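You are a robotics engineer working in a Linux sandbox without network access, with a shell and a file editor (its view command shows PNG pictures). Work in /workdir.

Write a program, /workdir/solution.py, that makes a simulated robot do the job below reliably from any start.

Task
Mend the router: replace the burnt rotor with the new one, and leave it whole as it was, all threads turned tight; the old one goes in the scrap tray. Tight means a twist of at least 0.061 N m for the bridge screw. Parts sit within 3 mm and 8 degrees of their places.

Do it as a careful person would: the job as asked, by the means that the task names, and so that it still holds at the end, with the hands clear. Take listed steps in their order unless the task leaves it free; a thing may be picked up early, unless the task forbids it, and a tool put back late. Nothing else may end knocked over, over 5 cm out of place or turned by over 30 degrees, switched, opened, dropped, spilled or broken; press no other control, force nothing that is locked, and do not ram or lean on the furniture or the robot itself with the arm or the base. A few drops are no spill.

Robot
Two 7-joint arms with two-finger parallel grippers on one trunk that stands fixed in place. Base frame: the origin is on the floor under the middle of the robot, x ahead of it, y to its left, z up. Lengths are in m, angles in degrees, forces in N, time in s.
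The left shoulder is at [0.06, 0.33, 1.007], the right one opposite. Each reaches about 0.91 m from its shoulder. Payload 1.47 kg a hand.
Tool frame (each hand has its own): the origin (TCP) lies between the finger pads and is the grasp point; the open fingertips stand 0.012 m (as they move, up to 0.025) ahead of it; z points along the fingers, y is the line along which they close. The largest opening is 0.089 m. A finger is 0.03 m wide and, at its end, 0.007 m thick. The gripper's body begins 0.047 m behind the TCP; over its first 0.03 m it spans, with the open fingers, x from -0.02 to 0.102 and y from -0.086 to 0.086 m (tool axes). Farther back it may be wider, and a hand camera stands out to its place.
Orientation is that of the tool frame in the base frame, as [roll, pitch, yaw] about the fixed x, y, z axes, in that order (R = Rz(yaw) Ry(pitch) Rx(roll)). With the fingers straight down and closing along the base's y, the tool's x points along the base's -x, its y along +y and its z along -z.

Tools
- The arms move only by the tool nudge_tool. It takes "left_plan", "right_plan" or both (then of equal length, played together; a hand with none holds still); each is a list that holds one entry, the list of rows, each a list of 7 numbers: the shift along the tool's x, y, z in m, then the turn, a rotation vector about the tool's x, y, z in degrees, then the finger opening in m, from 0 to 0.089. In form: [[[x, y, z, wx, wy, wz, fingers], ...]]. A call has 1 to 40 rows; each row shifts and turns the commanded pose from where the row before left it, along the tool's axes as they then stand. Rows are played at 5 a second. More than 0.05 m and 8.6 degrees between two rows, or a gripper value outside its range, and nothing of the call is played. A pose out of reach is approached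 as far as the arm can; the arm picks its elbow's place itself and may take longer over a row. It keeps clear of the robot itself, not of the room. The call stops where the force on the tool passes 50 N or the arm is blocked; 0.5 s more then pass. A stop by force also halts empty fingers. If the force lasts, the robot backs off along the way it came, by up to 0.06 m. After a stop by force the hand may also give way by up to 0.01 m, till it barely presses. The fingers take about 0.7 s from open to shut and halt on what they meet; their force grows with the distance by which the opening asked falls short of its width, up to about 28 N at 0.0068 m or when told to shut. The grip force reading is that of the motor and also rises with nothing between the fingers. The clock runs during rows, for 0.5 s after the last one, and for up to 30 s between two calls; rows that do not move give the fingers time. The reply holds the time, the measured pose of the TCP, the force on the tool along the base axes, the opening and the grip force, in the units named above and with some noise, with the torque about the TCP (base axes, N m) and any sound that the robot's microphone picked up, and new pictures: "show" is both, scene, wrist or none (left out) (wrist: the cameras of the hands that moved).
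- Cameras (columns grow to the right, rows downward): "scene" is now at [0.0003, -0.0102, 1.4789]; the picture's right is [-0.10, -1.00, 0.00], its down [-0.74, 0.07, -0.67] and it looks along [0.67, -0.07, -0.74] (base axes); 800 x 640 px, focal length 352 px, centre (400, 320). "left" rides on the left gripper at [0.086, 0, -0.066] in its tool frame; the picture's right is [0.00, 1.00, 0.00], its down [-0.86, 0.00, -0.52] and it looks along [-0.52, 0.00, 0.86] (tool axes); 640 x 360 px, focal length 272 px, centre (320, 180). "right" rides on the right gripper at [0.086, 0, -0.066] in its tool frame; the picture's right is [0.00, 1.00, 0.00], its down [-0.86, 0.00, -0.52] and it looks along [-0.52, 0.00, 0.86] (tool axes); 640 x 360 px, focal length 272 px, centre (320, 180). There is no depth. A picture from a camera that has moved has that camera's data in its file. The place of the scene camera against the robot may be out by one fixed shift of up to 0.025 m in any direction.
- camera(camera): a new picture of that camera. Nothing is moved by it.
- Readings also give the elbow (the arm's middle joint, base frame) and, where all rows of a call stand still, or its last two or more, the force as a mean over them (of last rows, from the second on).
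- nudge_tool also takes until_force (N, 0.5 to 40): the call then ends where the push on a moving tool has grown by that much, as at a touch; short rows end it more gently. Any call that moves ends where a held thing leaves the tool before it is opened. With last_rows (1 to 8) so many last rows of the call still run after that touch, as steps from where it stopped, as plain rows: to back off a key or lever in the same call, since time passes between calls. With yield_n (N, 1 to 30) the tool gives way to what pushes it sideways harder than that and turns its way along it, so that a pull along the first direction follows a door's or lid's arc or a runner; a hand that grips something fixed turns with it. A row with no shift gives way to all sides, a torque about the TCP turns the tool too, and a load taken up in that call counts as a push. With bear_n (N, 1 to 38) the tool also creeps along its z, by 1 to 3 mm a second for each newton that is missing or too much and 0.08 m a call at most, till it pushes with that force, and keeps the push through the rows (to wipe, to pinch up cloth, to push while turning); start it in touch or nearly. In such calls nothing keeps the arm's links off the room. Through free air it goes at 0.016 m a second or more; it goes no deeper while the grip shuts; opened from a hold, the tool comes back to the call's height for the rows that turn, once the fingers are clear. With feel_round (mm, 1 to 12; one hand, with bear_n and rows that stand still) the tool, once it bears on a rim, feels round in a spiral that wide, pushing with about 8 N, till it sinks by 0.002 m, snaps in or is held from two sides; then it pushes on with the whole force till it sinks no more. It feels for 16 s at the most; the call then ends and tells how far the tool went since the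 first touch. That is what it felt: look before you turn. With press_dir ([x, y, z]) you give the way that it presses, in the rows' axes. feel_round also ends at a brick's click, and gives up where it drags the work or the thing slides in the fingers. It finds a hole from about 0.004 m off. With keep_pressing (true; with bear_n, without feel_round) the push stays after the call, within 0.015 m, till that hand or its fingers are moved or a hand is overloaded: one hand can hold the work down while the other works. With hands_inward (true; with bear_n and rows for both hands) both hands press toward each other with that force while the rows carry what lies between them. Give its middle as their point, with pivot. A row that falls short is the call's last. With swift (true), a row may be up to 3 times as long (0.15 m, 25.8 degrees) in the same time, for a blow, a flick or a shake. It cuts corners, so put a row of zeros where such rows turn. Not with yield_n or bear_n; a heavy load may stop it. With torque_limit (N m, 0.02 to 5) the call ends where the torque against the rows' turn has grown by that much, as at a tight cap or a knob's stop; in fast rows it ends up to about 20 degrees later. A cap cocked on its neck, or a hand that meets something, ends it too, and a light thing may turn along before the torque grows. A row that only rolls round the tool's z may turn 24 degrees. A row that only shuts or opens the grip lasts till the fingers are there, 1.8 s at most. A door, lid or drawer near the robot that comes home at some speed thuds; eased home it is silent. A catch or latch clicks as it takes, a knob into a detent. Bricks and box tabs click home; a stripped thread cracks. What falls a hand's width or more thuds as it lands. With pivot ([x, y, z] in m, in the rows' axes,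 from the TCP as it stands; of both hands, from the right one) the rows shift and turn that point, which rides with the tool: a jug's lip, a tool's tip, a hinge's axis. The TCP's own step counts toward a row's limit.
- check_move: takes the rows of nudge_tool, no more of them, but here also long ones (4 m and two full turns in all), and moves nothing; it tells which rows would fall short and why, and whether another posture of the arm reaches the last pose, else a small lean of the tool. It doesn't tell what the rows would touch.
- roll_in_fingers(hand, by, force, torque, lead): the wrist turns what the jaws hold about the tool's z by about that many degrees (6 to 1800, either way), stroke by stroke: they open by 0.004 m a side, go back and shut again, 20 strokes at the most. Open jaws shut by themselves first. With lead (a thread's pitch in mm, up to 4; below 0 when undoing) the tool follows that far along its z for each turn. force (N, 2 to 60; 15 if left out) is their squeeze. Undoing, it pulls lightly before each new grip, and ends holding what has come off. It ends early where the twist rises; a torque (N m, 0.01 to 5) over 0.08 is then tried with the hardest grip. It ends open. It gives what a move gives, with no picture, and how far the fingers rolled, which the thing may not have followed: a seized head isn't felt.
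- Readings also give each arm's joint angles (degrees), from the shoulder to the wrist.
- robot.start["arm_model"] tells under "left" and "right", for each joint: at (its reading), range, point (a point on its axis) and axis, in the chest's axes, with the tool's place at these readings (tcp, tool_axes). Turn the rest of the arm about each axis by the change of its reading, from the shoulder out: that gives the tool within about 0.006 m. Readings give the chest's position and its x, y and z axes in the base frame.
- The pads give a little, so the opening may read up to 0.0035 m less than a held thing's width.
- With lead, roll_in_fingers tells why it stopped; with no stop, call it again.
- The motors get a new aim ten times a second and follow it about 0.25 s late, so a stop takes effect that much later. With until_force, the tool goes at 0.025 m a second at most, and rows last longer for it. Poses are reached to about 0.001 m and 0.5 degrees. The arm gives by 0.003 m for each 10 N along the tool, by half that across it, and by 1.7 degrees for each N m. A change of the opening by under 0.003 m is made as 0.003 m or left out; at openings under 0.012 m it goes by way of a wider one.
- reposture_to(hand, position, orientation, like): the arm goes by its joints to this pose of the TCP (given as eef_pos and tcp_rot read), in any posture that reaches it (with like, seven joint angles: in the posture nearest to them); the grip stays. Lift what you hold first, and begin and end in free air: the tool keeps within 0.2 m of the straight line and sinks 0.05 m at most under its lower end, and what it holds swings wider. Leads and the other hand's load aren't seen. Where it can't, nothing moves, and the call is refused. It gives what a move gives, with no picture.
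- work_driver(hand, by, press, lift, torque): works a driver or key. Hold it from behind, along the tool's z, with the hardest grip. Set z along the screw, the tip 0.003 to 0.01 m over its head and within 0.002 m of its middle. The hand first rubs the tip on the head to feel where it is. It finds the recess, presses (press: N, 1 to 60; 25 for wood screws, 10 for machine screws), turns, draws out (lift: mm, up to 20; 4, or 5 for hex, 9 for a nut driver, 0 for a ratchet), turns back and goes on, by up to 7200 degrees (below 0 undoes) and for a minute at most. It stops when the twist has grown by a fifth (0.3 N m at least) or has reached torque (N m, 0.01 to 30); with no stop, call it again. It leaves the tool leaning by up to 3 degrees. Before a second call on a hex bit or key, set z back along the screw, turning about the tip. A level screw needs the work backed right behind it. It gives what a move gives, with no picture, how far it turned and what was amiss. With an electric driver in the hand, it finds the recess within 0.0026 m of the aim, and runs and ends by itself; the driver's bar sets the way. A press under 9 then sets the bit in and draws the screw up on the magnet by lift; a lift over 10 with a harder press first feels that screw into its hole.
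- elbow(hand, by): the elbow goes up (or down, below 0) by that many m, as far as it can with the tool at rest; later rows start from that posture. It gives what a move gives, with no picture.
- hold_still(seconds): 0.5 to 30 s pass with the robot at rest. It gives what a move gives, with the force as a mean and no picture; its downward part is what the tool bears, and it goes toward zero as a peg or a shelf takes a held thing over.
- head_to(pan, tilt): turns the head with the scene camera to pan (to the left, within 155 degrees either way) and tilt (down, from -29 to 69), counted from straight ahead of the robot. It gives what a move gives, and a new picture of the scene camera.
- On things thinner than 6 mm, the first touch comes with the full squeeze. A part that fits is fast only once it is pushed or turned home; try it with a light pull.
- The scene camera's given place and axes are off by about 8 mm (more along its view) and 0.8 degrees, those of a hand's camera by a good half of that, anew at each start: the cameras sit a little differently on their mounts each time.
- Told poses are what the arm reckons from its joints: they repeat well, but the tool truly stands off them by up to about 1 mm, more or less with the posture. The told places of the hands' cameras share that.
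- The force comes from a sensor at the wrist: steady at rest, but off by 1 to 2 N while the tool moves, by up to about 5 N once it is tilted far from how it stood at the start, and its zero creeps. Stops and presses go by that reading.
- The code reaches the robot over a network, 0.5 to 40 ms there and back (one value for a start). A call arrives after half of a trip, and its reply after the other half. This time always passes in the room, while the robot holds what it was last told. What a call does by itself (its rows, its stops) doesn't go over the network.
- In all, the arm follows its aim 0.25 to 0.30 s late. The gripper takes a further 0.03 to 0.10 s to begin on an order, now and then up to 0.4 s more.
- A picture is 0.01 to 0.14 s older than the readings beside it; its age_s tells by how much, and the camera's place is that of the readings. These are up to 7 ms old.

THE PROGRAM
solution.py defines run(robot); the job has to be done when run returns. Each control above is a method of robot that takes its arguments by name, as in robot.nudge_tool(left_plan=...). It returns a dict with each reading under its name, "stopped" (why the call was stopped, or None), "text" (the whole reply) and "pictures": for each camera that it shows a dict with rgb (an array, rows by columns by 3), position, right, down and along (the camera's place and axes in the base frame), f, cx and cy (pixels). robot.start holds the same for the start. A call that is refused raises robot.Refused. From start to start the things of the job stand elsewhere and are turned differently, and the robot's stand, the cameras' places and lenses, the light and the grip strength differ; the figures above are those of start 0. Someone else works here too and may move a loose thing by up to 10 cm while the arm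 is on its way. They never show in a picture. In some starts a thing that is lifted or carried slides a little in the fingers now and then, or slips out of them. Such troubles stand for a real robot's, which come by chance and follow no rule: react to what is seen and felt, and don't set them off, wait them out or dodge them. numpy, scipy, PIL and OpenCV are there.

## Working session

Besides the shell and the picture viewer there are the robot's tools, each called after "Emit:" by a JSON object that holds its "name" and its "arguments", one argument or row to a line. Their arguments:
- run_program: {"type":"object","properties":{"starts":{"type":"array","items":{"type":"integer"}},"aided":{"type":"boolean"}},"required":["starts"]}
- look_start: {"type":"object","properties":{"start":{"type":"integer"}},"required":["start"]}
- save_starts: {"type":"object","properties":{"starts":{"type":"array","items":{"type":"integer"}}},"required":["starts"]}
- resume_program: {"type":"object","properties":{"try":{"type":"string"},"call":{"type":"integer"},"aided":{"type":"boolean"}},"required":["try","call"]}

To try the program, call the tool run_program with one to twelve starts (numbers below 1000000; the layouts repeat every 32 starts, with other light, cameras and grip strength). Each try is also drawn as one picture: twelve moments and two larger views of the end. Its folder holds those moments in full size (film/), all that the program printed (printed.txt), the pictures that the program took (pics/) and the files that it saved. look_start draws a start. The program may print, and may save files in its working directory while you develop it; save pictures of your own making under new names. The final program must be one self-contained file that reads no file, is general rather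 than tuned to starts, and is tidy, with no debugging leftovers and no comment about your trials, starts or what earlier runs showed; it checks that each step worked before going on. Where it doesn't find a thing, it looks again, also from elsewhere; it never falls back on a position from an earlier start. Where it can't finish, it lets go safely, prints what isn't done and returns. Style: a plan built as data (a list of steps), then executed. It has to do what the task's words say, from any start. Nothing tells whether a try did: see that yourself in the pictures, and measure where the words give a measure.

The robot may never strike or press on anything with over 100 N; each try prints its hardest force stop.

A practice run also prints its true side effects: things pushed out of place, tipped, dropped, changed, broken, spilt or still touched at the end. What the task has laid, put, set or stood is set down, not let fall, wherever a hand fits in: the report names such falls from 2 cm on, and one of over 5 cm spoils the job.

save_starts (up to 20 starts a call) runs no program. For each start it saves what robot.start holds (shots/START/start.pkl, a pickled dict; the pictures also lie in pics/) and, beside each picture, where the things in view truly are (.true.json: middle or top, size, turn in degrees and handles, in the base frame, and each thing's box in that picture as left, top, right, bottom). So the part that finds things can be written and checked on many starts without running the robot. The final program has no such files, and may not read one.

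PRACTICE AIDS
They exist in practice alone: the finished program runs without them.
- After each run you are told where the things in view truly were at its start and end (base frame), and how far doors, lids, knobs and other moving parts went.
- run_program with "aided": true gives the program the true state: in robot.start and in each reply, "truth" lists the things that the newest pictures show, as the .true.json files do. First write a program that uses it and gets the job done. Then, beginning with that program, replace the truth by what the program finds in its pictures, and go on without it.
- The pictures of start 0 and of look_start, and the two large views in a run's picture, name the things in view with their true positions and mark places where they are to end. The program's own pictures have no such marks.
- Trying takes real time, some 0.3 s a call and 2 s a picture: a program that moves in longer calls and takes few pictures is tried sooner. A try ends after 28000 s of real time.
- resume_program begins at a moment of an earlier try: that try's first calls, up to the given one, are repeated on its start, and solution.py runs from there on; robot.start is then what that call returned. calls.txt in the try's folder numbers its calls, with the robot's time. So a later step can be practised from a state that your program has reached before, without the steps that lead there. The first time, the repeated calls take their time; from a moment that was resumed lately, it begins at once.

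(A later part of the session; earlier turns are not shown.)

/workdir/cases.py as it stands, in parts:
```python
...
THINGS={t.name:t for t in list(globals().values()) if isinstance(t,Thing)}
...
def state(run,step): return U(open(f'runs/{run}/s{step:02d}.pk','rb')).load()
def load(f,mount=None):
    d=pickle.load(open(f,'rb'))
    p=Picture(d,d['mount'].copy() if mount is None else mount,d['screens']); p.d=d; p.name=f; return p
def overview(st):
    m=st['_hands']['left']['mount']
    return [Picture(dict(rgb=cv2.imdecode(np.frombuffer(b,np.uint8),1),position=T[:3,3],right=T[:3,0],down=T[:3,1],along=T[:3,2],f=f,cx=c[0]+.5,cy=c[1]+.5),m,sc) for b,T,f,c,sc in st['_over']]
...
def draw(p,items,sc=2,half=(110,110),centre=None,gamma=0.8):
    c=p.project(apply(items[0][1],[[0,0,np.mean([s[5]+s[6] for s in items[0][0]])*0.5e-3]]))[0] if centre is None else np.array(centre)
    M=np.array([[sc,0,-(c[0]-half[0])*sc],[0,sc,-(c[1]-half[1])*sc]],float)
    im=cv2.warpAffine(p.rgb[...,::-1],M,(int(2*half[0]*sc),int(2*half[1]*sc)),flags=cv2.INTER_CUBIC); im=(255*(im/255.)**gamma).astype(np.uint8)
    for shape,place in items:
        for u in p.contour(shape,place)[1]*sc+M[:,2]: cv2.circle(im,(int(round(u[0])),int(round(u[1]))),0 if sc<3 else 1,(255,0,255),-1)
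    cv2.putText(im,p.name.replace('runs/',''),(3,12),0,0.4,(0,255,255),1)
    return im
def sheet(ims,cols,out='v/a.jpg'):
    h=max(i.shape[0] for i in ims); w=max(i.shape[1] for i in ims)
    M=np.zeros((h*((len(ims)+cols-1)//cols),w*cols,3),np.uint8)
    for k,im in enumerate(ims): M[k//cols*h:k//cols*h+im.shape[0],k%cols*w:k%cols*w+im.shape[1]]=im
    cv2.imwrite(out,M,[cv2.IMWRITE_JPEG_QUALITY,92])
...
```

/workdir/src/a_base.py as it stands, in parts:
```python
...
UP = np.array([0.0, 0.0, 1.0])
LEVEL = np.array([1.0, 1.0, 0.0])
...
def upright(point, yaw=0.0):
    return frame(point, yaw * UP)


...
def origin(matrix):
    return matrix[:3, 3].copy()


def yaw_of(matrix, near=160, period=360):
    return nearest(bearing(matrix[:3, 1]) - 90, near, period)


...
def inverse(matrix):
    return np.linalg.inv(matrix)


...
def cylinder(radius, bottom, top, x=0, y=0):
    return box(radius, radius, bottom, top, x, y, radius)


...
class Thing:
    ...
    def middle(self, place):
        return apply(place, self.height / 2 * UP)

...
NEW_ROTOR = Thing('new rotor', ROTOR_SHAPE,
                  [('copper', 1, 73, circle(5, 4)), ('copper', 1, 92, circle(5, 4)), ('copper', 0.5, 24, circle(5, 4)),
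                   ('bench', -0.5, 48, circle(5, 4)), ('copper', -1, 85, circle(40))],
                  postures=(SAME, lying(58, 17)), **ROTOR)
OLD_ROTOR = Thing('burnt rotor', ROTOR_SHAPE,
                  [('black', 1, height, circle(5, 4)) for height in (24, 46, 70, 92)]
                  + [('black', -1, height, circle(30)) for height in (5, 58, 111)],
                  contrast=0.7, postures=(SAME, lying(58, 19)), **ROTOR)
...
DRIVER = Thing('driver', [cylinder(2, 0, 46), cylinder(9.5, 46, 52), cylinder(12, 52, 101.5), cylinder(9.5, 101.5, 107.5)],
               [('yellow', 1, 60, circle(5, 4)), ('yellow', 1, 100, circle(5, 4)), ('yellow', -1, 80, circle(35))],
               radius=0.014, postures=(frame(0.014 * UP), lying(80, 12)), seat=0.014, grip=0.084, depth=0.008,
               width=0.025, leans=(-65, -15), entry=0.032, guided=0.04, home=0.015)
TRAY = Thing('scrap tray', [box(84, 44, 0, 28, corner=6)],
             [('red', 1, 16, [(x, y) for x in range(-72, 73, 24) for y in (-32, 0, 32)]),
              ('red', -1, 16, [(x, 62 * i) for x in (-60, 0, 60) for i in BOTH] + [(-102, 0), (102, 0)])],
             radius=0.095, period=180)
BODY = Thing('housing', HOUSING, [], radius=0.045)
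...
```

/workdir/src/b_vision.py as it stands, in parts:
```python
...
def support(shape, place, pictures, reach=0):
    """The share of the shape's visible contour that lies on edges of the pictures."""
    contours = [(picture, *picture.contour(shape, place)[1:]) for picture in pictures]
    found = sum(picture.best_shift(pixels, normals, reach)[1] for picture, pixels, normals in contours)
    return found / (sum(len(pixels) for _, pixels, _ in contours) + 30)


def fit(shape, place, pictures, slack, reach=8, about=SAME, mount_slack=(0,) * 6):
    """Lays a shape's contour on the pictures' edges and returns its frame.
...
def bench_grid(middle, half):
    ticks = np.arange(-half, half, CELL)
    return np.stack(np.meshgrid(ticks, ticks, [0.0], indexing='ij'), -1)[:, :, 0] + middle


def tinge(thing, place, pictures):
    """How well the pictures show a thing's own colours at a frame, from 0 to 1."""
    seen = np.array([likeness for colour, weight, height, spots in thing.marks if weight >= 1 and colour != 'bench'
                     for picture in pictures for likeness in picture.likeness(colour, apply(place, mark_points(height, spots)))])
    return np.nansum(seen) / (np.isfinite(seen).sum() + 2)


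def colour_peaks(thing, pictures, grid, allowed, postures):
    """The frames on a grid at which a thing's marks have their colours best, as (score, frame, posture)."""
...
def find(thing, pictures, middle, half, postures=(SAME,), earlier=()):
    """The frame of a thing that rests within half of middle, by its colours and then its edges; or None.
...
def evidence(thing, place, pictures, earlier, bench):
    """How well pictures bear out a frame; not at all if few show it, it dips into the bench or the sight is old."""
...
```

```bash
cd /workdir && sed -n 390,760p src/d_job.py
```

```text
            return hand.ease([goal]) + 1e-3 * as_before

        seat = self.seats[hand.load]
        return max((yaw_of(seat), yaw_of(seat) + 180), key=merit)

    def put_down(self, hand):
        """Stands the load on the bench, or the driver in its rack; what the hand can't stand up, it lays down."""
        if hand is not self.hand_for(hand.load) or not STANDING[0] < hand.upright_lean < STANDING[1]:
            return self.lay_down(hand)
        if hand.load is DRIVER:
            return self.insert(hand)
        spot = self.free_spot(hand, hand.load.radius)
        yaw = self.carrying_yaw(hand, spot)
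        self.travel(hand, hand.carry_pose(spot, yaw))
        self.look_in_hand(hand)
        hand.move(hand.carry_pose(spot + 0.025 * UP, yaw))
        if not hand.feel(-0.035, 2.5, 1.5 * MM):
            raise Trouble(f'the {hand.load.name} did not meet the bench')
        self.release(hand, upright(self.on_bench(origin(hand.carried)), yaw_of(hand.carried)))

    def lay_down(self, hand):
        """Lays the load flat on a free spot, with its top toward the shoulder of the hand that is to stand it up."""
        thing, side = hand.load, np.sign(hand.upright_lean)
        spot = self.free_spot(hand, max(thing.radius, thing.height / 2))
        yaw = bearing(side * (self.hand_for(thing).shoulder - spot))
        lean = np.clip(hand.upright_lean - 90 * side, -60, 30)
        goals = [pose_with(thing.middle(hand.held), spot + 0.07 * UP, nearest(yaw + turn, hand.middle_yaw), lean)
                 for turn in sorted(range(-180, 180, 20), key=abs)]
        goal = max(goals, key=lambda goal: hand.ease([goal]) + min(self.room(raised(goal, -0.055), 0.05, thing), 0.01))
        self.travel(hand, goal)
        hand.move(goal)
        if not hand.feel(-0.07, 2.5, 2 * MM):
            raise Trouble(f'the {thing.name} did not meet the bench')
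        self.traces[thing] = spot
        hand.let_go()
        hand.move(raised(hand.goal, 0.08), step=0.02)

    def set_aside(self, thing):
        if not (self.rests(thing) and self.off_seat(thing)[0] > 0.06):
            self.put_down(self.take(thing))

    def put_in(self, thing):
        if not (self.rests(thing) and np.less(self.off_seat(thing), (0.003, thing.home)).all()):
            self.insert(self.take(thing))

    def insert(self, hand):
        """Feels the way into the load's seat by light touches, pushing harder only where it is guided."""
        thing, point = hand.load, origin(self.seats[hand.load])
        self.travel(hand, hand.goal)
        if thing in ROTORS:
            self.look_in_hand(hand)
        yaw = self.carrying_yaw(hand, point)
        self.travel(hand, hand.carry_pose(point, yaw))
        self.look_in_hand(hand)
        seat, search, height = upright(point, yaw), Search((1.0 * MM, 0.6 * MM), 0.6 * MM), thing.entry + 0.015
        for _ in range(30):
            above = hand.carry_pose(apply(seat, search.next() + height * UP), yaw)
            hand.move(hand.rise_to(above), above, step=0.02)
            hand.feel(-height - 0.005, 2)
            if 0.003 < hand.offset(seat)[2] < thing.guided:
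                hand.feel(-hand.offset(seat)[2] - 0.005, 7)
            if hand.offset(seat)[2] > thing.home:
                self.look_in_hand(hand)
            if hand.offset(seat)[2] < thing.home:
                return self.release(hand, self.seats[thing])
            search.missed(hand.offset(seat))
            height = hand.offset(seat)[2] + 0.003
        if thing in (RING, BRIDGE, CAP):
            self.put_down(hand)
        raise Trouble(f'the {thing.name} does not go in')

    def press_cap(self):
        hand = self.left
        goal = pose(origin(self.seats[CAP]) + (CAP.height + FINGER) * UP, hand.goal[3])
        self.travel(hand, goal)
        hand.fingers(SHUT)
        for force in (25, 38):
            hand.move(raised(goal, 0.02))
            pressed = hand.feel(-0.045, force)
            if 'snap' in hand.heard:
                break
        if hand.position[2] > goal[2] + 0.005 or not (pressed or 'snap' in hand.heard):
            raise Trouble('the cap does not go home')
        hand.move(raised(goal, 0.04))

    # ------------------------------------------------------------ the scrap tray

    def in_tray(self):
        x, y, z = OLD_ROTOR.middle(inverse(self.places[TRAY]) @ self.places[OLD_ROTOR])
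        return abs(x) < 0.06 and abs(y) < 0.035 and z < 0.035 and toppled(self.places[OLD_ROTOR])

    def scrap(self):
        """Stands the burnt rotor's foot in the tray and lowers its head, letting it swivel between the pads."""
        self.rests(TRAY)
        if self.rests(OLD_ROTOR) and self.in_tray():
            return
        hand, flat = self.take(OLD_ROTOR), np.radians(80)
        self.travel(hand, hand.goal)
        self.look_in_hand(hand)
        pads = origin(pads_frame(OLD_ROTOR, hand.held))
        length = np.linalg.norm(origin(hand.held) - pads)

        def laying(way, lean, tilt, foot=0.055):
            """The pose in which the rotor slopes down to the tray's floor, with its foot so far along a way."""
            point = origin(self.places[TRAY]) + (foot - length * np.sin(tilt)) * heading(way)
            return pose_with(pads, point + (0.008 + length * np.cos(tilt)) * UP, nearest(way + 180, hand.middle_yaw), lean)

        def first_pose(way, lean):
            tilt = np.clip(hand.upright_lean - lean, 28, 75)
            return laying(way, hand.upright_lean - tilt, np.radians(tilt))

        def merit(askew, end, lean):
            way = yaw_of(self.places[TRAY]) + end + askew
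            first, last = first_pose(way, lean), laying(way, lean, flat)
            room = min(self.room(goal, 0.032, TRAY, OLD_ROTOR) for goal in (first, last))
            return hand.ease([raised(first, 0.04), last]) + min(room, 0.03) - 4e-4 * abs(askew) - 1e-4 * abs(lean + 28)

        askew, end, lean = max(product(range(-18, 19, 6), (0, 180), range(-56, 1, 14)), key=lambda way: merit(*way))
        way = yaw_of(self.places[TRAY]) + end + askew
        sides = (first_pose(way, lean) + np.r_[0.08 * heading(way + 90 * i), 0, 0] for i in BOTH)
        self.travel(hand, max(sides, key=hand.spare_reach))
        self.refind(TRAY)
        self.travel(hand, first_pose(way, lean))
        hand.move(raised(first_pose(way, lean), 0.035))
        if not hand.feel(-0.05, 3, 1.5 * MM):
            raise Trouble('the burnt rotor did not meet the floor of the tray')
        point = apply(hand.tool, pads) - origin(self.places[TRAY])
        tilt = min(np.arccos(min((point[2] - 0.005) / length, 1)), flat)
        foot, leans = point @ heading(way) + length * np.sin(tilt), np.linspace(hand.goal[4], lean, 36)
        rows = [hand.row(laying(way, between, angle, np.interp(angle, (0.85, flat), (foot, 0.055))))
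                for between, angle in zip(leans, np.linspace(tilt, flat, 36))]
        if hand.play(rows, until_force=12):
            hand.resync()
        self.traces[OLD_ROTOR] = origin(self.places[TRAY])
        hand.let_go(0.008)
        hand.move(raised(hand.goal, 0.08), step=0.02, still=2)
        place = find(OLD_ROTOR, [hand.look(self.scenery(TRAY))], self.traces[OLD_ROTOR], 0.045, OLD_ROTOR.postures[1:])
        self.places[OLD_ROTOR] = self.locate(OLD_ROTOR) if place is None else place
        if not self.in_tray():
            raise Trouble('the burnt rotor does not lie in the tray')

    # ------------------------------------------------------------ the screws, by hand

    def screw_pose(self, side, turn=0, rise=0.5 * MM):
        """The fingers stand off to the outside, clear of the bridge's boss."""
        return pose_with((0.01 * side, 0, FINGER), self.screws[side] + rise * UP, yaw_of(self.router) + turn)

    def reach_screw(self, side, opening):
        hand, above = self.left, self.screw_pose(side, 0, 0.018)
        if np.linalg.norm(hand.position - above[:3]) > 0.1:
            self.travel(hand, above)
        hand.move(hand.rise_to(above))
        hand.opening = opening
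        hand.move(above, still=3)

    def straddle(self, side):
        """Sets the fingertips on the bridge's plate to both sides of a screw, and returns the plate's height."""
        hand = self.left
        self.reach_screw(side, 0.016)
        if not hand.feel(-0.024, 2, 0.7 * MM) or abs(hand.position[2] - self.screw_pose(side, 0, 0)[2]) > 0.0035:
            raise Trouble('the fingertips did not meet the bridge beside its screw')
        plate = hand.position[2] - FINGER
        hand.move(raised(hand.goal, 0.5 * MM))
        if not 0.006 < hand.fingers(SHUT) < 0.0095:
            raise Trouble('the fingers did not get the screw')
        hand.fingers(SCREW_GAP)
        return plate

    def feel_screw(self, side):
        """Finds the plate with the fingertips, and the screw by where the shut fingers pull the hand."""
        hand = self.left
        self.screws[side] = apply(self.router, (side * SCREW_SPAN, 0, PLATE))
        self.screws[side][2] = self.straddle(side)
        normals, offsets = [], []
        for turn in (-30, 30, -30, 30):
            hand.move(self.screw_pose(side, turn))
            hand.fingers(SHUT)
            normals.append(hand.tool[:2, 1])
            offsets.append(normals[-1] @ apply(hand.tool, (0.01 * side, 0, FINGER))[:2])
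            hand.fingers(SCREW_GAP)
        self.screws[side][:2] = np.linalg.lstsq(normals, offsets, rcond=None)[0]
        if len(self.screws) == 2:
            middle = (self.screws[1] + self.screws[-1]) / 2 - PLATE * UP
            yaw = (bearing(self.screws[1] - self.screws[-1]) + yaw_of(self.router)) / 2
            self.set_router(upright(middle, yaw), (OLD_ROTOR, RING, BRIDGE))

    def twirl(self, side, strokes, way):
        """Turns a screw between the fingertips, a sixth of a turn a stroke; going in, they press it down."""
        hand, rise = self.left, (0.5 if way > 0 else 1.3) * MM
        hand.move(self.screw_pose(side, -30 * way, rise))
        rows = []
        for _ in range(strokes):
            rows += [hand.row(hand.goal, SHUT)]
            rows += [hand.row(self.screw_pose(side, turn * way)) for turn in (-10, 10, 30, 30)]
            rows += [hand.row(hand.goal, SCREW_GAP)]
            rows += [hand.row(self.screw_pose(side, turn * way, rise)) for turn in (10, -10, -30, -30)]
        hand.play(rows, swift=True)

    def thread_holds(self):
        hand, start = self.left, self.left.goal
        if hand.fingers(SHUT) < 0.006:
            raise Trouble('the screw is not between the fingers')
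        holds = hand.feel(0.005, 8) or hand.position[2] < start[2] + 0.002
        if holds:
            hand.move(start, step=MM)
        hand.fingers(SCREW_GAP)
        return holds

    def head_gap(self, side):
        """How far a screw's head stands off the bridge, by a touch on its top."""
        self.reach_screw(side, SHUT)
        if not self.left.feel(-0.016, 2, 0.7 * MM):
            raise Trouble('the screw is not in its hole')
        return self.left.position[2] - self.screw_pose(side, 0, HEAD)[2]

    def undo_screw(self, side):
        if self.left.position[2] > self.screw_pose(side)[2] + 0.003:
            self.straddle(side)
        for strokes in (40, 8, 8):
            self.twirl(side, strokes, 1)
            if not self.thread_holds():
                return
        raise Trouble('the screw does not come out')

    def run_screw_in(self, side):
        gap = 0.0045
        for _ in range(4):
            self.screws[side][2] = self.straddle(side)
            self.twirl(side, round(6 * gap / PITCH) + 3, -1)
            gap = self.head_gap(side)
            if gap < 0.0004:
                return
        raise Trouble('the screw does not go in')

    # ------------------------------------------------------------ the screws, with the driver

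    def head(self, side):
        """The frame on top of a screw's head, with the yaw of the hand that holds the driver."""
        return upright(self.screws[side] + HEAD * UP, yaw_of(self.seats[DRIVER]))

    def peck(self, head, spot):
        """Presses the driver's tip on a spot of a screw's head; returns where it rests, and the force before."""
        hand = self.right
        above = hand.carry_pose(apply(head, spot), yaw_of(head) + SWING)
        hand.move(hand.rise_to(above), above, step=0.01, still=3)
        unloaded = hand.read('mean force')
        if not hand.feel(-spot[2] - 0.008, 2, 0.7 * MM):
            raise Trouble('the driver did not meet the screw')
        hand.move(raised(hand.goal, -1.5 * MM))
        return hand.offset(head), unloaded

    def twist(self):
        """The twist on the driver. Taken about the line from its tip to the wrist's sensor, it is free of side loads."""
        hand = self.right
        tip, sensor = origin(hand.carried), apply(hand.tool, -SENSOR * UP)
        torque = hand.read('torque') + np.cross(hand.position - tip, hand.read('force'))
        return torque @ (sensor - tip) / (sensor - tip)[2]

    def stroke(self, head, unloaded):
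        """Turns the driver in the socket's mouth, where it drops in and takes the screw along; tells if that is tight."""
        hand, spot = self.right, origin(self.right.carried)
        for turn in range(SWING - 6, -SWING - 1, -6):
            push = hand.read('force') - unloaded
            spot = np.r_[spot[:2] + 0.25 * MM * push[:2], origin(hand.carried)[2] - 1.8 * MM]
            hand.move(hand.carry_pose(spot, yaw_of(head) + turn), still=5)
            tight = self.twist() > TIGHT
            if tight:
                break
        hand.move(hand.carry_pose(spot + 1.8 * MM * UP, yaw_of(head) + turn + 6))
        return tight

    def tighten(self, side):
        """Pecks at the screw's head till the tip sinks into the socket's mouth, and turns it there."""
        hand, head = self.take(DRIVER), self.head(side)
        search = Search((1.1 * MM, 1.1 * MM), 0.75 * MM)
        self.travel(hand, hand.carry_pose(origin(head), yaw_of(head) + SWING))
        low, high = sorted((self.peck(head, (0, 0.002 * i, 0.032))[0] for i in BOTH), key=lambda tip: tip[2])
        if high[2] > 0.011:
            hand.held = hand.held @ frame(-high[2] * UP)
            self.insert(hand)
            raise Trouble('the driver has slid in the fingers')
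        if SUNK < high[2] - low[2] < 0.0033:
            head = head @ frame(low * LEVEL)
        tops = [high[2]]
        for _ in range(30):
            top = max(tops[-3:])
            tip, unloaded = self.peck(head, search.next() + (top + 0.003) * UP)
            if tip[2] > top - SUNK:
                tops.append(tip[2])
            elif self.stroke(head, unloaded):
                self.screws[-side] += apply(head, tip * LEVEL) - origin(self.head(side))
                return hand.move(raised(hand.goal, 0.015), step=0.003)
            elif -0.0035 < hand.offset(head)[2] - top < -0.002:
                continue
            search.missed(tip)
        raise Trouble('the screw does not get tight')

    # ------------------------------------------------------------ troubles

    def back_off(self):
        """Notes a load that has gone, opens fingers that carry nothing, and takes the hands clear."""
        for hand in (self.left, self.right):
            if hand.resting:
                continue
            if hand.load:
                with suppress(Trouble):
                    hand.fingers(SHUT)
                self.traces[hand.load] = origin(hand.carried)
            if hand.opening == SHUT and not (hand.load and hand.gripping):
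                hand.let_go(0.008)
            if hand.spare_reach(raised(hand.goal, 0.04)) > 0:
                hand.feel(0.04, 10, 4 * MM)
            self.gather(hand)

    def give_up(self):
        """Puts down what the hands hold and takes them away."""
        for hand in (self.left, self.right):
            if hand.load:
                self.put_down(hand)
        self.withdraw()


PLAN = [
    ('find the router and the things round it', Job.survey),
    ('set the cap aside', Job.set_aside, CAP),
    ('find the first screw', Job.feel_screw, 1),
    ('undo the first screw', Job.undo_screw, 1),
    ('find the second screw', Job.feel_screw, -1),
    ('undo the second screw', Job.undo_screw, -1),
    ('set the bridge aside', Job.set_aside, BRIDGE),
    ('set the brush ring aside', Job.set_aside, RING),
    ('lay the burnt rotor in the scrap tray', Job.scrap),
    ('put the new rotor in', Job.put_in, NEW_ROTOR),
    ('put the brush ring on', Job.put_in, RING),
    ('put the bridge on', Job.put_in, BRIDGE),
    ('run the first screw in', Job.run_screw_in, 1),
    ('run the second screw in', Job.run_screw_in, -1),
    ('tighten the first screw', Job.tighten, 1),
    ('tighten the second screw', Job.tighten, -1),
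    ('put the driver back', Job.put_in, DRIVER),
    ('put the cap on', Job.put_in, CAP),
    ('press the cap home', Job.press_cap),
    ('take the hands away', Job.withdraw),
]


def attempt(job, step, *arguments):
    """Tries a step till it works; returns None then, or else the last trouble."""
    for _ in range(TRIES):
        try:
            step(job, *arguments)
            return None
        except Trouble as error:
            trouble = error
        with suppress(Trouble):
            job.back_off()
    return trouble


def run(robot):
    job = Job(robot)
    for number, (name, *step) in enumerate(PLAN):
        trouble = attempt(job, *step)
        if trouble:
            attempt(job, Job.give_up)
            print(f'Could not {name}: {trouble}.')
            print('Not done:', '; '.join(entry[0] for entry in PLAN[number:]))
            return
    print('The router is mended.')
```

```bash
cd /workdir && cat build.py harness.py ed.py lg.py; ls
```

```text
"""build.py final | build.py [last=N] [resume=RUN:STEP] [extra=file]"""
import sys,glob,base64,re
src=''.join(open(f).read() for f in sorted(glob.glob('/workdir/src/*.py')))
o=dict(a.split('=') for a in sys.argv[1:] if '=' in a)
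if 'final' not in sys.argv:
    first,blob=0,None
    if 'resume' in o:
        run,step=o['resume'].split(':'); first=int(o.get('first',step)); d=sorted(glob.glob(f'/workdir/runs/{run}*'))[0]
        blob=base64.b64encode(open(f'{d}/s{int(step):02d}.pk','rb').read())
        print(d,[l for l in open(d+'/log.txt') if l.startswith(f'=== {step} ')][0])
    if 'extra' in o: src+='\n\n'+open(o['extra']).read()
    src+=open('/workdir/harness.py').read()+f'_FIRST,_LAST,_RESUME={first},{o.get("last")},{blob!r}\n'+'_DROPS=%r\n_AUTO=%s\n_FEST=%s\n'%({int(k.split(':')[0]):int(k.split(':')[1]) for k in o.get('drop','').split(',') if k},o.get('auto'),o.get('fest'))
open('/workdir/solution.py','w').write(src)
compile(src,'solution.py','exec')


# ======================================================================= development harness
import sys, pickle as _pk, base64 as _b64, traceback as _tb, time as _time
np.set_printoptions(precision=4, suppress=True, linewidth=200)
class _D: calls=0; pics=0; step=0; truth={}; t=0; log=None; job=None
def _log(*a):
    print(*a, file=_D.log); _D.log.flush()
def _six(F): return '[%s | %s]' % (' '.join('%.2f'%v for v in F[:3,3]*1e3), ' '.join('%.2f'%v for v in Rotation.from_matrix(F[:3,:3]).as_rotvec(degrees=True)))
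def _truth(reply):
    seen={}
    for t in reply.get('truth') or []:
        if 'centre' not in t: continue
        seen.setdefault(t['name'],[]).append((*t['centre'],t['yaw'],t['tilt']))
    for n,v in seen.items():
        if _D.truth.get(n)!=v and n!='leaflet': _log('        T',n,v)
        _D.truth[n]=v
class _Robot:
    def __init__(s, robot): s._r=robot; s.start=robot.start; s.Refused=robot.Refused
    def __getattr__(s, name):
        f=getattr(s._r,name)
        def call(**kw):
            r=_D.reply=f(**kw); _D.calls+=1; _D.t=r.get('time_s',_D.t)
            side='left' if 'left_plan' in kw or kw.get('camera')=='left' or kw.get('hand')=='left' else 'right'
            if name=='nudge_tool':
                h=getattr(_D.job,side); g=lambda k:np.array(r[f'{side}_{k}']); rows=kw[side+'_plan'][0]
                who=[f.name for f in _tb.extract_stack()[:-1] if f.name not in('run','play','<genexpr>','call','_dev_run','<module>','wrapped')][-2:]
                tool=frame(g('eef_pos'), Rotation.from_euler('xyz', g('tcp_rot'), True).as_rotvec(True))
                _log('%4d %6.1f %-24s %s n%-2d'%(_D.calls,_D.t,'.'.join(who),side[0],len(rows)),g('eef_pos'),'y%.0f l%.0f'%tuple(h.goal[3:]),'e',np.round((g('eef_pos')-h.goal[:3])*1e3,1),
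                     'F',g('force'),'T',g('torque'),'g',g('opening'),'J%s'%np.round(g('joint angles')).astype(int) if len(rows)>10 and who[-1]=='move' else '',r.get('heard',''),(r['stopped'] or '')[14:70])
            if name=='reposture_to': _log('%4d %6.1f reposture'%(_D.calls,_D.t),side[0],np.array(r[f'{side}_eef_pos']),'J',np.round(r[f'{side}_joint angles']).astype(int),'E',np.round(r[f'{side}_elbow'],2),r['stopped'] or '')
            _truth(r); return r
        return call
_look=Hand.look
def _dev_look(self,*a,**k):
    p=_look(self,*a,**k); _D.pics+=1; name='p%02d_%03d.pkl'%(_D.step,_D.pics); p.name=name
    _pk.dump(dict(_D.reply['pictures'][self.side],tool=self.tool,mount=self.mount.copy(),screens=p.screens,truth=_D.reply.get('truth'),opening=self.read('opening'),held=self.held if self.load else None,load=self.load and self.load.name,close=self.close_mount.copy()),open(name,'wb'))
    _log('     picture',name); return p
Hand.look=_dev_look
_find=find
def find(thing,pictures,*a,**k):
    t0=_time.process_time(); r=_find(thing,pictures,*a,**k)
    _log('     find',thing.name,None if r is None else (_six(r),'support %.2f'%_support(thing.shape,r,pictures,2)),'%.1fs'%(_time.process_time()-t0)); return r
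_lih=Job.look_in_hand
def _dev_lih(self,hand):
    before=hand.held.copy(); _D.fit=None; _lih(self,hand); g=frame(hand.load.grip*UP)
    if _D.fit is not None: _log('     HELD',hand.load.name,'change',_six(inverse(hand.tool@before@g)@_D.fit@g),'' if np.allclose(before,hand.held) else 'TAKEN')
_fit=fit
def fit(*a,**k):
    _D.fit=_fit(*a,**k); return _D.fit
_support=support
def support(*a,**k):
    r=_support(*a,**k); who=sys._getframe(1).f_code.co_name
    if who in('release','locate','look_in_hand'): _log('     support',who,'%.2f'%r,_six(a[1]) if who=='locate' else '')
    return r
_gap=Job.head_gap
def _dev_gap(self,side):
    r=_gap(self,side); _log('     GAP %.2f'%(r*1e3)); return r
Job.head_gap=_dev_gap
_lift=Job.lift
_D.lifts={}
def _dev_lift(self,hand,height):
    name=hand.load.name; n=_D.lifts[name]=_D.lifts.get(name,0)+1
    _log('     GRASP',name,_six(hand.held),'mount',_six(inverse(hand.mount)@hand.close_mount))
    h=_DROPS.pop(_D.step,None)
    if h and h<0:
        _log('     INJECTED SLIDE'); print('injected slide',name,'step',_D.step,'h',h); load,hand.load=hand.load,None
        hand.fingers(hand.width+0.008); hand.move(raised(hand.goal,-h*MM),step=0.005); hand.fingers(SHUT); hand.load=load; h=None
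    _lift(self,hand,height)
    if h:
        hand.move(hand.within_reach(raised(hand.goal,h*MM-height)),step=0.02)
        _log('     INJECTED DROP'); print('injected',name,'step',_D.step,'h',h)
        hand.play([hand.row(hand.goal,min(hand.read('opening')+0.012,WIDE)) for _ in range(4)]+[hand.row(hand.goal,SHUT) for _ in range(6)])
Job.lift=_dev_lift
_travel=Job.travel
_D.fest={}; _D.rng=np.random.default_rng(0)
def _dev_travel(self,hand,goal):
    if hand.load and _D.fest.get(_D.step):
        way=(goal-hand.goal)[:2]; far=np.linalg.norm(way)>0.05
        if far or _D.rng.random()<0.45:
            _travel(self,hand,hand.goal); _D.fest[_D.step]-=1; name=hand.load.name
            k=_D.rng.uniform(0,0.9) if far and _D.rng.random()<0.65 else 0
            rows=hand.rows(hand.within_reach(hand.goal+np.r_[k*way,0,0,0]),0.04); wide=min(hand.read('opening')+0.012,WIDE)
            for r in rows[-2:]: r[6]=float(wide)
            _log('     INJECTED DROP'); print('drop',name,_D.step,'k%.1f'%k)
            hand.play(rows+[hand.row(hand.goal,wide) for _ in range(3)]+[hand.row(hand.goal,SHUT) for _ in range(6)])
    _travel(self,hand,goal)
Job.travel=_dev_travel
_evidence=evidence
def evidence(thing,place,*a):
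    r=_evidence(thing,place,*a)
    if r>0.15: _log('     evidence %.2f'%r,np.round(thing.middle(place)*1e3),'tilt %.0f'%tilt_of(place))
    return r
_locate=Job.locate
def _dev_locate(self,thing):
    r=_locate(self,thing); n={'cap':'router cap','bridge':'bearing bridge','driver':'hex screwdriver'}.get(thing.name,thing.name); t=_D.truth.get(n)
    if t:
        d=np.linalg.norm(thing.middle(r)-t[0][:3])*1e3; _log('     LOCATED',thing.name,'d %.0f tilt %.0f true'%(d,tilt_of(r)),t[0])
        if d>6 or abs(tilt_of(r)-t[0][4])>8: print('  LOCATED BADLY d%.0f tilt %.0f'%(d,tilt_of(r)),t[0])
    return r
Job.locate=_dev_locate
Job.look_in_hand=_dev_lih
_missed=Search.missed
def _dev_missed(self,spot): _log('     MISSED',np.round(spot*1e3,2)); _missed(self,spot)
Search.missed=_dev_missed
_twist=Job.twist
def _dev_twist(self):
    r=_twist(self); _log('     TWIST %.3f'%r); return r
Job.twist=_dev_twist
_THINGS={t.name:t for t in globals().values() if isinstance(t,Thing)}
class _P(_pk.Pickler):
    def persistent_id(s,o):
        if isinstance(o,Thing): return 'T'+o.name
        if isinstance(o,_Robot): return 'R'
        if isinstance(o,dict) and 'left_eef_pos' in o: return 'S'
def _save(job,name):
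    def flat(o): return {k:v for k,v in o.__dict__.items()}
    st={k:v for k,v in job.__dict__.items() if k not in('left','right','overview','fumbles')}
    st['_hands']={s:flat(getattr(job,s)) for s in('left','right')}
    st['_over']=[(cv2.imencode('.jpg',p.rgb,[1,92])[1].tobytes(),p.told,p.focal,p.middle,p.screens) for p in job.overview]
    st['_calls']=_D.calls
    _P(open(name,'wb')).dump(st)
def _restore(job,robot,blob):
    import io
    class U(_pk.Unpickler):
        def persistent_load(s,i): return robot if i=='R' else robot.start if i=='S' else _THINGS[i[1:]]
    st=U(io.BytesIO(_b64.b64decode(blob))).load()
    for s,d in st.pop('_hands').items(): getattr(job,s).__dict__.update(d)
    job.overview[:]=[Picture(dict(rgb=cv2.imdecode(np.frombuffer(b,np.uint8),1),position=T[:3,3],right=T[:3,0],down=T[:3,1],along=T[:3,2],f=f,cx=m[0]+.5,cy=m[1]+.5),job.left.mount,sc) for b,T,f,m,sc in st.pop('_over')]
    _D.calls=st.pop('_calls'); job.__dict__.update(st)
def _wrap(number,name,step):
    def wrapped(job,*a):
        _D.step=number
        if not hasattr(_D,'done%d'%number): _save(job,'s%02d.pk'%number); setattr(_D,'done%d'%number,1)
        _log('=== %d %s (call %d, t %.0f)'%(number,name,_D.calls,_D.t))
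        try: return step(job,*a)
        except Exception as e:
            _log('!!!',repr(e) if isinstance(e,Trouble) else _tb.format_exc())
            if not (_FEST and 'has slipped' in str(e)): print('! %d t%.0f'%(number,_D.t),str(e)[:70])
            raise
    return wrapped
_run=run
_init=Job.__init__
def _dev_init(self,robot):
    _D.job=self; _init(self,robot)
    if _RESUME: _restore(self,robot,_RESUME)
Job.__init__=_dev_init
def run(robot):
    _D.log=open('log.txt','w'); _truth(robot.start)
    if _FEST:
        global TRIES; TRIES=8+_FEST[2]
        _D.rng=np.random.default_rng(int(robot.start['pictures']['scene']['rgb'][::7,::7].sum())+_FEST[0])
        _D.fest={int(st):_FEST[2] for st in _D.rng.choice(_FEST[3],_FEST[1],replace=False)}
    if _AUTO:
        rng=np.random.default_rng(int(robot.start['pictures']['scene']['rgb'][::7,::7].sum())+_AUTO[0])
        for st in rng.choice(_AUTO[2],_AUTO[1],replace=False): _DROPS[int(st)]=int(rng.uniform(*{1:(55,110),6:(30,80),7:(35,90),8:(80,140)}.get(st,(50,160))))
    PLAN[:]=[(name,_wrap(i,name,step),*a) for i,(name,step,*a) in enumerate(PLAN)][_FIRST:_LAST]
    try: _run(_Robot(robot))
    except Exception: print('CRASH',_tb.format_exc()[-400:])
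    T=_D.truth; b=T.get('burnt rotor'); n=T.get('new rotor'); r=T.get('brush ring'); sc=T.get('bridge screw')
    if n and r and np.hypot(n[0][0]-r[0][0],n[0][1]-r[0][1])>0.003: print('NEW ROTOR NOT IN',n,r)
    print('end: t',_D.t,'calls',_D.calls,'pictures',_D.pics)
A,B,C,D='src/a_base.py','src/b_vision.py','src/c_hand.py','src/d_job.py'
def sub(f,a,b,n=1):
    s=open(f).read(); assert s.count(a)>=1,(f,a); assert n!=1 or s.count(a)==1,(f,a,s.count(a)); open(f,'w').write(s.replace(a,b))
import sys,re,glob
d=sorted(glob.glob(f'/workdir/runs/{sys.argv[1]}*'))[0] if not sys.argv[1].startswith('runs') else sys.argv[1]
steps=[int(x) for x in sys.argv[2].split(',')] if len(sys.argv)>2 and sys.argv[2]!='all' else None
lim=int(sys.argv[3]) if len(sys.argv)>3 else 10**6
cur=None;n=0;tot=0
for l in open(d+'/log.txt'):
    if l.startswith('==='): cur=int(l.split()[1]); n=0
    if steps is None or cur in steps:
        if l.startswith(('  File','    ~','    try','    raise','Traceback','!!! Trace','    self.','    hand.','    return')) or '^^' in l or not l.strip(): continue
        l=re.sub(r' +',' ',l.rstrip()).replace('[ ','[').replace(' ]',']')
        l=re.sub(r'\[(-?0\.\d+) (-?0\.\d*) (-?[01]\.\d*)\] y',lambda m:'%.1f %.1f %.1f y'%tuple(1e3*float(x) for x in m.groups()),l)
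        l=re.sub(r'\(left hand\): |\(right hand\): ','',l); l=re.sub(r'the force on the tool changed.*','TOUCH',l)
        if '-T' not in sys.argv: l=re.sub(r' T \[[^\]]*\] g',' g',l)
        n+=1
        tot+=1
        if tot<=lim: print(l[:190])
build.py
cal.py
cases.py
core.py
d1.py
d2.py
dv.py
dv2.py
dv3.py
ed.py
ev.py
ev2.py
ev3.py
harness.py
lay.py
lg.py
lib.py
m12L.npy
m14L.npy
m17L.npy
m2L.npy
m7L.npy
m8R.npy
m9L.npy
mk.sh
mkcases.py
mont.py
old
ov.py
pics
pm.py
reg.py
runs
shots
sl.py
slips.py
solution.py
src
start0
t.py
tw.py
v
vis.py
x1.py
x12L.npy
x14L.npy
x17L.npy
x2.py
x2L.npy
x3.py
x4.py
x5.py
x6.py
x7.py
x7L.npy
x8.py
x8R.npy
x9L.npy
```

```bash
cd /workdir && cp -r src old/src_047b && cat ev.py ev2.py ev3.py mkcases.py | cut -c1-220; ls runs | tail -12
```

```text
import cases,sys
from cases import *
from multiprocessing import Pool
todo=pickle.load(open('v/cases.pk','rb'))
def one(c):
    t0=time.time(); run=c['run']; st=state(run,c['step']); th=THINGS[c['thing']]
    P=[load(f"runs/{run}/{f}") for f in c['pics']]; ov=overview(st); s1=state(run,1)
    for p in ov: p.screens=p.screens+[([cylinder(20,0,120)],s1['places'][t]) for t in(NEW_ROTOR,DRIVER)]+[(TRAY.shape,s1["places"][TRAY])]
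    point=origin(P[1].d['tool'])*LEVEL+origin(st['places'][BODY])*UP
    j=Job.__new__(Job); j.former={}; j.__dict__.update(st); j.overview=ov; j.look_round=lambda *a:P
    j.former[th]=st["places"].get(th,st["seats"].get(th)); out=[]
    ev=evidence
    def spy(th,pl,P,*b):
        e=ev(th,pl,P,*b); out.append(('%d'%len(out),np.linalg.norm(th.middle(pl)-c['truth'][:3])*1e3,tilt_of(pl)-c['truth'][4],e,tinge(th,pl,P),pl)); return e
    cases.evidence=spy
    pl,sc=j.recognise(th,point); cases.evidence=ev
    return c,out,time.time()-t0,(np.linalg.norm(th.middle(pl)-c['truth'][:3])*1e3,tilt_of(pl)-c['truth'][4],sc)
if __name__=='__main__':
    with Pool(2) as p: R=p.map(one,todo,1)
    pickle.dump(R,open('v/ev.pk','wb'))
from cases import *
R=pickle.load(open('v/ev.pk','rb'))
for c,out,t,res in sorted(R,key=lambda r:r[0]['thing']):
    bad=[o for o in out if o[1]>=9 or abs(o[2])>=12]
    f=lambda o:'%-3s d%4.0f t%4.0f e%.2f c%.2f'%o[:5] if o else '-'
    b=max(bad,key=lambda o:o[3]) if bad else None
    if '-a' in sys.argv or res[0]>4 or abs(res[1])>4 or res[2]<0.36 or (b and b[3]>0.25):
        print('%-9s %-6s t%3d |'%(c['run'][:3]+c['run'][9:]+':%d'%c['step'],c['thing'][:6],c['truth'][4]),'d%3.0f t%4.0f s%.2f'%res,'|',f(b),'| %.0fs'%t)
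print(len(R),np.mean([r[2] for r in R]))
from cases import *
R=pickle.load(open('v/ev.pk','rb')); ims=[]
for a in sys.argv[1:]:
    tag,key=a.split('/')
    c,out,t,_=[r for r in R if r[0]['run'][:3]+r[0]['run'][9:]+':%d'%r[0]['step']==tag][0]
    P=[load(f"runs/{c['run']}/{f}") for f in c['pics']]; th=THINGS[c['thing']]
    pl=upright(np.array(c['truth'][:3])-th.height/2*UP) if key=='T' else [o for o in out if o[0]==key][0][5]
    print(a,th.middle(pl),c['truth'],[len(p.contour(th.shape,pl)[1]) for p in P])
    ims+=[draw(p,[(th.shape,pl)],2,(70,55)) for p in P]
sheet(ims,4)
from cases import *
NAMES={'cap':'router cap','bridge':'bearing bridge','driver':'hex screwdriver'}
C=listing(); seen={}; todo=[]
for c in C:
    P=None
    for f in c['pics']:
        for t in pickle.load(open(f"runs/{c['run']}/{f}",'rb'))['truth'] or []:
            if t['name']==NAMES.get(c['thing'],c['thing']) and 'centre' in t: P=(*t['centre'],t['yaw'],t['tilt'])
    if P is None: continue
    c['truth']=P
    k=(c['run'],c['step'],c['thing'],P and tuple(np.round(P[:2],2))); seen[k]=seen.get(k,0)+1
    easy=P[4]<3 and c['thing'] in('brush ring','cap','bridge') and len(todo)%3
    if seen[k]<=(4 if c['run'].endswith('47_start27') else 1) and not easy: todo.append(c)
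pickle.dump(todo,open('v/cases.pk','wb')); print(len(todo))
046_start20
046_start21
046_start22
046_start23
047_start10
047_start16
047_start20
047_start23
047_start24
047_start25
047_start26
047_start27
```

```bash
cd /workdir && cat > t1.py <<'E'
from cases import *
R=pickle.load(open('v/ev.pk','rb'))
for c,out,t,res in R:
    if c['run'].endswith('47_start27') and c['thing']=='burnt rotor' or c['run'].endswith('47_start20') and c['thing']=='burnt rotor':
        print(c['run'],c['step'],c['pics'],c['truth'],'%.0f %.0f %.2f'%res)
        for o in out: print('   %-3s d%4.0f t%4.0f e%.2f c%.2f'%o[:5],np.round(THINGS[c['thing']].middle(o[5]),3))
E
python t1.py | head -90; cat cases.py
```

```text
047_start20 8 ['p08_028.pkl', 'p08_029.pkl', 'p08_030.pkl', 'p08_031.pkl'] (0.39, -0.263, 0.758, -24.0, 90) 2 0 0.44
   0   d 321 t -90 e0.00 c0.53 [0.452 0.049 0.799]
   1   d   2 t   0 e0.44 c0.96 [ 0.391 -0.262  0.758]
   2   d 308 t -90 e0.18 c0.21 [ 0.549 -0.006  0.815]
   3   d 307 t -90 e0.05 c0.18 [ 0.549 -0.006  0.809]
   4   d 321 t -87 e0.00 c0.56 [0.452 0.049 0.8  ]
   5   d 316 t -82 e0.00 c0.49 [0.447 0.044 0.805]
   6   d   2 t  -0 e0.45 c0.96 [ 0.391 -0.262  0.757]
   7   d   2 t  -0 e0.45 c0.96 [ 0.391 -0.262  0.757]
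   8   d 302 t -84 e0.22 c0.30 [ 0.546 -0.01   0.815]
   9   d 304 t -86 e0.31 c0.31 [ 0.546 -0.009  0.816]
   10  d 309 t -88 e0.15 c0.36 [ 0.552 -0.005  0.812]
   11  d 308 t -89 e0.18 c0.32 [ 0.552 -0.007  0.813]
047_start20 8 ['p08_032.pkl', 'p08_033.pkl', 'p08_034.pkl', 'p08_035.pkl'] (-0.09, -0.595, 0.018, -116.0, 90) 1179 -90 0.17
   0   d1121 t -90 e0.00 c0.55 [0.31  0.103 0.799]
   1   d1179 t -90 e0.17 c0.27 [ 0.549 -0.006  0.815]
   2   d1175 t -90 e0.02 c0.19 [ 0.549 -0.006  0.809]
   3   d1121 t -88 e0.00 c0.55 [0.31  0.102 0.799]
   4   d1121 t -86 e0.00 c0.54 [0.311 0.101 0.8  ]
   5   d1177 t -87 e0.17 c0.29 [ 0.545 -0.005  0.814]
   6   d1178 t -88 e0.03 c0.18 [0.549 0.    0.809]
   7   d1164 t -82 e0.10 c0.16 [ 0.542 -0.013  0.804]
   8   d1158 t -82 e0.20 c0.35 [ 0.541 -0.015  0.796]
047_start27 8 ['p08_028.pkl', 'p08_029.pkl', 'p08_030.pkl', 'p08_031.pkl'] (0.484, 0.03, 0.757, 73.0, 90) 219 0 0.14
   0   d 219 t   0 e0.14 c0.94 [0.367 0.215 0.758]
   1   d 175 t -90 e0.11 c0.26 [0.649 0.044 0.815]
   2   d 173 t -90 e-0.03 c0.27 [0.649 0.044 0.809]
   3   d 222 t -68 e0.16 c0.34 [0.676 0.049 0.867]
   4   d 221 t   3 e0.13 c0.94 [0.364 0.216 0.755]
   5   d 236 t  16 e0.00 c0.92 [0.352 0.226 0.744]
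   6   d 179 t -88 e0.05 c0.23 [0.654 0.042 0.811]
   7   d 179 t -83 e0.10 c0.28 [0.656 0.041 0.806]
   8   d 180 t -87 e0.06 c0.20 [0.656 0.042 0.809]
   9   d 184 t -89 e0.10 c0.22 [0.662 0.037 0.804]
   10  d 221 t -66 e0.00 c0.27 [0.676 0.048 0.864]
   11  d 221 t -65 e0.00 c0.28 [0.676 0.048 0.864]
047_start27 8 ['p08_032.pkl', 'p08_033.pkl', 'p08_034.pkl', 'p08_035.pkl'] (0.484, 0.03, 0.757, 73.0, 90) 31 0 0.20
   0   d  48 t -90 e0.12 c0.64 [0.507 0.028 0.799]
   1   d  31 t   0 e0.20 c0.51 [0.455 0.021 0.758]
   2   d 175 t -90 e0.06 c0.22 [0.649 0.044 0.815]
   3   d 173 t -90 e-0.05 c0.27 [0.649 0.044 0.809]
   4   d 153 t -45 e0.07 c0.24 [0.604 0.04  0.851]
   5   d  50 t -88 e0.13 c0.62 [0.508 0.028 0.8  ]
   6   d  50 t -88 e0.13 c0.62 [0.508 0.028 0.8  ]
   7   d  31 t   1 e0.18 c0.53 [0.454 0.021 0.757]
   8   d  33 t   2 e0.18 c0.53 [0.453 0.021 0.756]
   9   d 175 t -87 e0.01 c0.27 [0.651 0.044 0.807]
   10  d 175 t -86 e0.05 c0.32 [0.654 0.042 0.796]
   11  d 173 t -87 e0.00 c0.19 [0.651 0.05  0.799]
   12  d 175 t -85 e0.00 c0.24 [0.654 0.051 0.792]
   13  d 152 t -45 e0.00 c0.19 [0.604 0.036 0.849]
   14  d 152 t -42 e0.00 c0.15 [0.603 0.038 0.852]
047_start27 8 ['p08_036.pkl', 'p08_037.pkl', 'p08_038.pkl', 'p08_039.pkl'] (0.484, 0.03, 0.757, 73.0, 90) 175 -90 0.08
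   0   d  41 t   0 e0.00 c0.14 [ 0.506 -0.005  0.758]
   1   d 175 t -90 e0.08 c0.15 [0.649 0.044 0.815]
   2   d 173 t -90 e0.00 c0.05 [0.649 0.044 0.809]
   3   d  41 t  -0 e0.00 c0.13 [ 0.506 -0.004  0.759]
   4   d  41 t   0 e0.00 c0.16 [ 0.505 -0.006  0.757]
   5   d 175 t -89 e0.03 c0.19 [0.65  0.042 0.811]
   6   d 175 t -88 e0.08 c0.21 [0.649 0.041 0.814]
   7   d 171 t -88 e0.06 c0.18 [0.646 0.042 0.812]
   8   d 172 t -88 e0.04 c0.18 [0.647 0.044 0.812]
047_start27 8 ['p08_040.pkl', 'p08_041.pkl', 'p08_042.pkl', 'p08_043.pkl'] (0.484, 0.03, 0.757, 73.0, 90) 175 -90 0.14
   0   d 175 t -90 e0.14 c0.26 [0.649 0.044 0.815]
   1   d 173 t -90 e-0.01 c0.30 [0.649 0.044 0.809]
   2   d 170 t -88 e0.11 c0.22 [0.644 0.046 0.814]
   3   d 170 t -87 e0.12 c0.20 [0.643 0.045 0.814]
   4   d 170 t -87 e0.12 c0.23 [0.644 0.046 0.814]
   5   d 171 t -85 e0.11 c0.22 [0.644 0.046 0.814]
"""Offline cases of locate(): every group of look_round pictures that was followed by a find."""
import pickle,glob,re,io,os,sys,time
exec(''.join(open(f).read() for f in sorted(glob.glob('/workdir/src/*.py'))))
np.set_printoptions(precision=3, suppress=True, linewidth=170)
THINGS={t.name:t for t in list(globals().values()) if isinstance(t,Thing)}
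class U(pickle.Unpickler):
    def persistent_load(s,i): return None if i in('R','S') else THINGS.get(i[1:],i)
def state(run,step): return U(open(f'runs/{run}/s{step:02d}.pk','rb')).load()
def load(f,mount=None):
    d=pickle.load(open(f,'rb'))
    p=Picture(d,d['mount'].copy() if mount is None else mount,d['screens']); p.d=d; p.name=f; return p
def overview(st):
    m=st['_hands']['left']['mount']
    return [Picture(dict(rgb=cv2.imdecode(np.frombuffer(b,np.uint8),1),position=T[:3,3],right=T[:3,0],down=T[:3,1],along=T[:3,2],f=f,cx=c[0]+.5,cy=c[1]+.5),m,sc) for b,T,f,c,sc in st['_over']]
def listing(first=30):
    out=[]
    for lg in sorted(glob.glob('runs/0*/log.txt')):
        run=lg.split('/')[1]
        if int(run[:3])<first: continue
        step=0; pics=[]; prev=''; tr={}
        L=open(lg).read().split('\n')
        for i,l in enumerate(L):
            if l.startswith('==='): step=int(l.split()[1]); pics=[]
            m=re.match(r'\s+T (.*) (\[\(.*)',l)
            if m: tr[m[1]]=eval(m[2])[0]
            if 'picture p' in l:
                pics=pics+[l.split()[-1]] if 'look_round' in prev else []
            elif re.match(r'\s*\d+ ',l): prev=l
            m=re.match(r'\s+find (cap|bridge|brush ring|new rotor|burnt rotor|driver|scrap tray) ',l)
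            if m and step>0 and len(pics)>=4:
                out.append(dict(run=run,step=step,thing=m[1],pics=pics[-4:],truth=tr.get(m[1]),all=dict(tr))); pics=[]
    return out
def draw(p,items,sc=2,half=(110,110),centre=None,gamma=0.8):
    c=p.project(apply(items[0][1],[[0,0,np.mean([s[5]+s[6] for s in items[0][0]])*0.5e-3]]))[0] if centre is None else np.array(centre)
    M=np.array([[sc,0,-(c[0]-half[0])*sc],[0,sc,-(c[1]-half[1])*sc]],float)
    im=cv2.warpAffine(p.rgb[...,::-1],M,(int(2*half[0]*sc),int(2*half[1]*sc)),flags=cv2.INTER_CUBIC); im=(255*(im/255.)**gamma).astype(np.uint8)
    for shape,place in items:
        for u in p.contour(shape,place)[1]*sc+M[:,2]: cv2.circle(im,(int(round(u[0])),int(round(u[1]))),0 if sc<3 else 1,(255,0,255),-1)
    cv2.putText(im,p.name.replace('runs/',''),(3,12),0,0.4,(0,255,255),1)
    return im
def sheet(ims,cols,out='v/a.jpg'):
    h=max(i.shape[0] for i in ims); w=max(i.shape[1] for i in ims)
    M=np.zeros((h*((len(ims)+cols-1)//cols),w*cols,3),np.uint8)
    for k,im in enumerate(ims): M[k//cols*h:k//cols*h+im.shape[0],k%cols*w:k%cols*w+im.shape[1]]=im
    cv2.imwrite(out,M,[cv2.IMWRITE_JPEG_QUALITY,92])
def sixdof(F): return np.r_[F[:3,3]*1e3,Rotation.from_matrix(F[:3,:3]).as_rotvec(degrees=True)]
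def tilt_of(M): return np.degrees(np.arccos(np.clip(M[2,2],-1,1)))
if __name__=='__main__':
    from collections import Counter
    C=listing(); print(len(C)); print(Counter(c['thing'] for c in C))
    k=Counter((c['run'],c['step'],c['thing'],c['truth']) for c in C)
    print(len(k))
    for (r,s,t,tr),n in k.items(): print(r,s,t,tr,n)
```

```bash
cd /workdir && cat > t2.py <<'E'
from cases import *
run='047_start27'; st=state(run,8); th=OLD_ROTOR
ims=[]
true=upright((0.484,0.03,0.74),0)
for grp in (range(28,32),range(32,36)):
    P=[load(f'runs/{run}/p08_{i:03d}.pkl') for i in grp]; ov=overview(st); s1=state(run,1)
    for p in ov: p.screens=p.screens+[([cylinder(20,0,120)],s1['places'][t]) for t in(NEW_ROTOR,DRIVER)]+[(TRAY.shape,s1["places"][TRAY])]
    point=origin(P[1].d['tool'])*LEVEL+origin(st['places'][BODY])*UP
    grid=bench_grid(point,0.4); allowed=np.abs(grid-point).max(2)<=0.3
    pk=colour_peaks(th,P,grid,allowed,[th.postures[1]])
    near=[p for p in pk if np.linalg.norm(th.middle(p[1])[:2]-(0.484,0.03))<0.012]
    print(point,len(pk),'top',[(round(p[0],2),np.round(th.middle(p[1])[:2],3)) for p in pk[:3]],'near',[(round(p[0],2),np.round(th.middle(p[1])[:2],3),round(yaw_of(p[1]))) for p in near[:5]])
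    for e in (ov,()):
        pl=find(th,P,point,0.3,[th.postures[1]],e)
        print(None if pl is None else (th.middle(pl),yaw_of(pl),support(th.shape,pl,P,1),tinge(th,pl,P),tinge(th,pl,ov)))
    if near:
        best=max(near,key=lambda p:support(th.shape,p[1],P,8))[1]
        pl=fit(th.shape,best,P,(10,10,0,0,0,10),about=inverse(th.postures[1]))
        print('near fit',th.middle(pl),yaw_of(pl),support(th.shape,pl,P,1),support(th.shape,pl,P,4),tinge(th,pl,P),tinge(th,pl,ov),evidence(th,pl,P,ov,0.74))
        ims+=[draw(p,[(th.shape,pl)],2,(90,70)) for p in P]
sheet(ims,4)
E
OMP_NUM_THREADS=1 python t2.py
```

```text
[0.648 0.046 0.739] 693 top [(np.float64(0.57), array([0.51 , 0.022])), (np.float64(0.57), array([0.507, 0.022])), (np.float64(0.51), array([0.502, 0.022]))] near [(np.float64(0.5), array([0.486, 0.021]), 75), (np.float64(0.5), array([0.483, 0.022]), 255), (np.float64(0.49), array([0.489, 0.025]), 68), (np.float64(0.48), array([0.483, 0.026]), 248), (np.float64(0.35), array([0.483, 0.018]), 240)]
(array([0.367, 0.215, 0.758]), np.float64(17.216005351995562), np.float64(0.1370254895663304), np.float64(0.9350321623702774), np.float64(0.2480695438337478))
(array([0.396, 0.006, 0.758]), np.float64(169.37518297551327), np.float64(0.20180340809320926), np.float64(0.8536575263814136), np.float64(0.729080499200191))
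near fit [0.485 0.032 0.758] 73.82885813755396 0.47952349734650496 0.47952349734650496 0.8590099073521351 0.11629834473443566 0.47952349734650496
[0.686 0.065 0.739] 368 top [(np.float64(0.57), array([ 0.385, -0.132])), (np.float64(0.57), array([ 0.387, -0.13 ])), (np.float64(0.55), array([ 0.387, -0.122]))] near [(np.float64(0.48), array([0.488, 0.025]), 82), (np.float64(0.47), array([0.485, 0.021]), 262), (np.float64(0.45), array([0.488, 0.025]), 75), (np.float64(0.44), array([0.485, 0.025]), 255), (np.float64(0.42), array([0.481, 0.022]), 248)]
(array([0.455, 0.021, 0.758]), np.float64(278.428031436858), np.float64(0.20451115450003027), np.float64(0.5147234136886493), np.float64(0.16970620423946883))
(array([0.391, 0.036, 0.758]), np.float64(-8.142984958136566), np.float64(0.2953181195233099), np.float64(0.6608794736871321), np.float64(0.7357807137937518))
near fit [0.484 0.032 0.758] 73.70410186290545 0.4999368146208981 0.4999368146208981 0.8684730862002117 0.11607980572702906 0.4999368146208981
```

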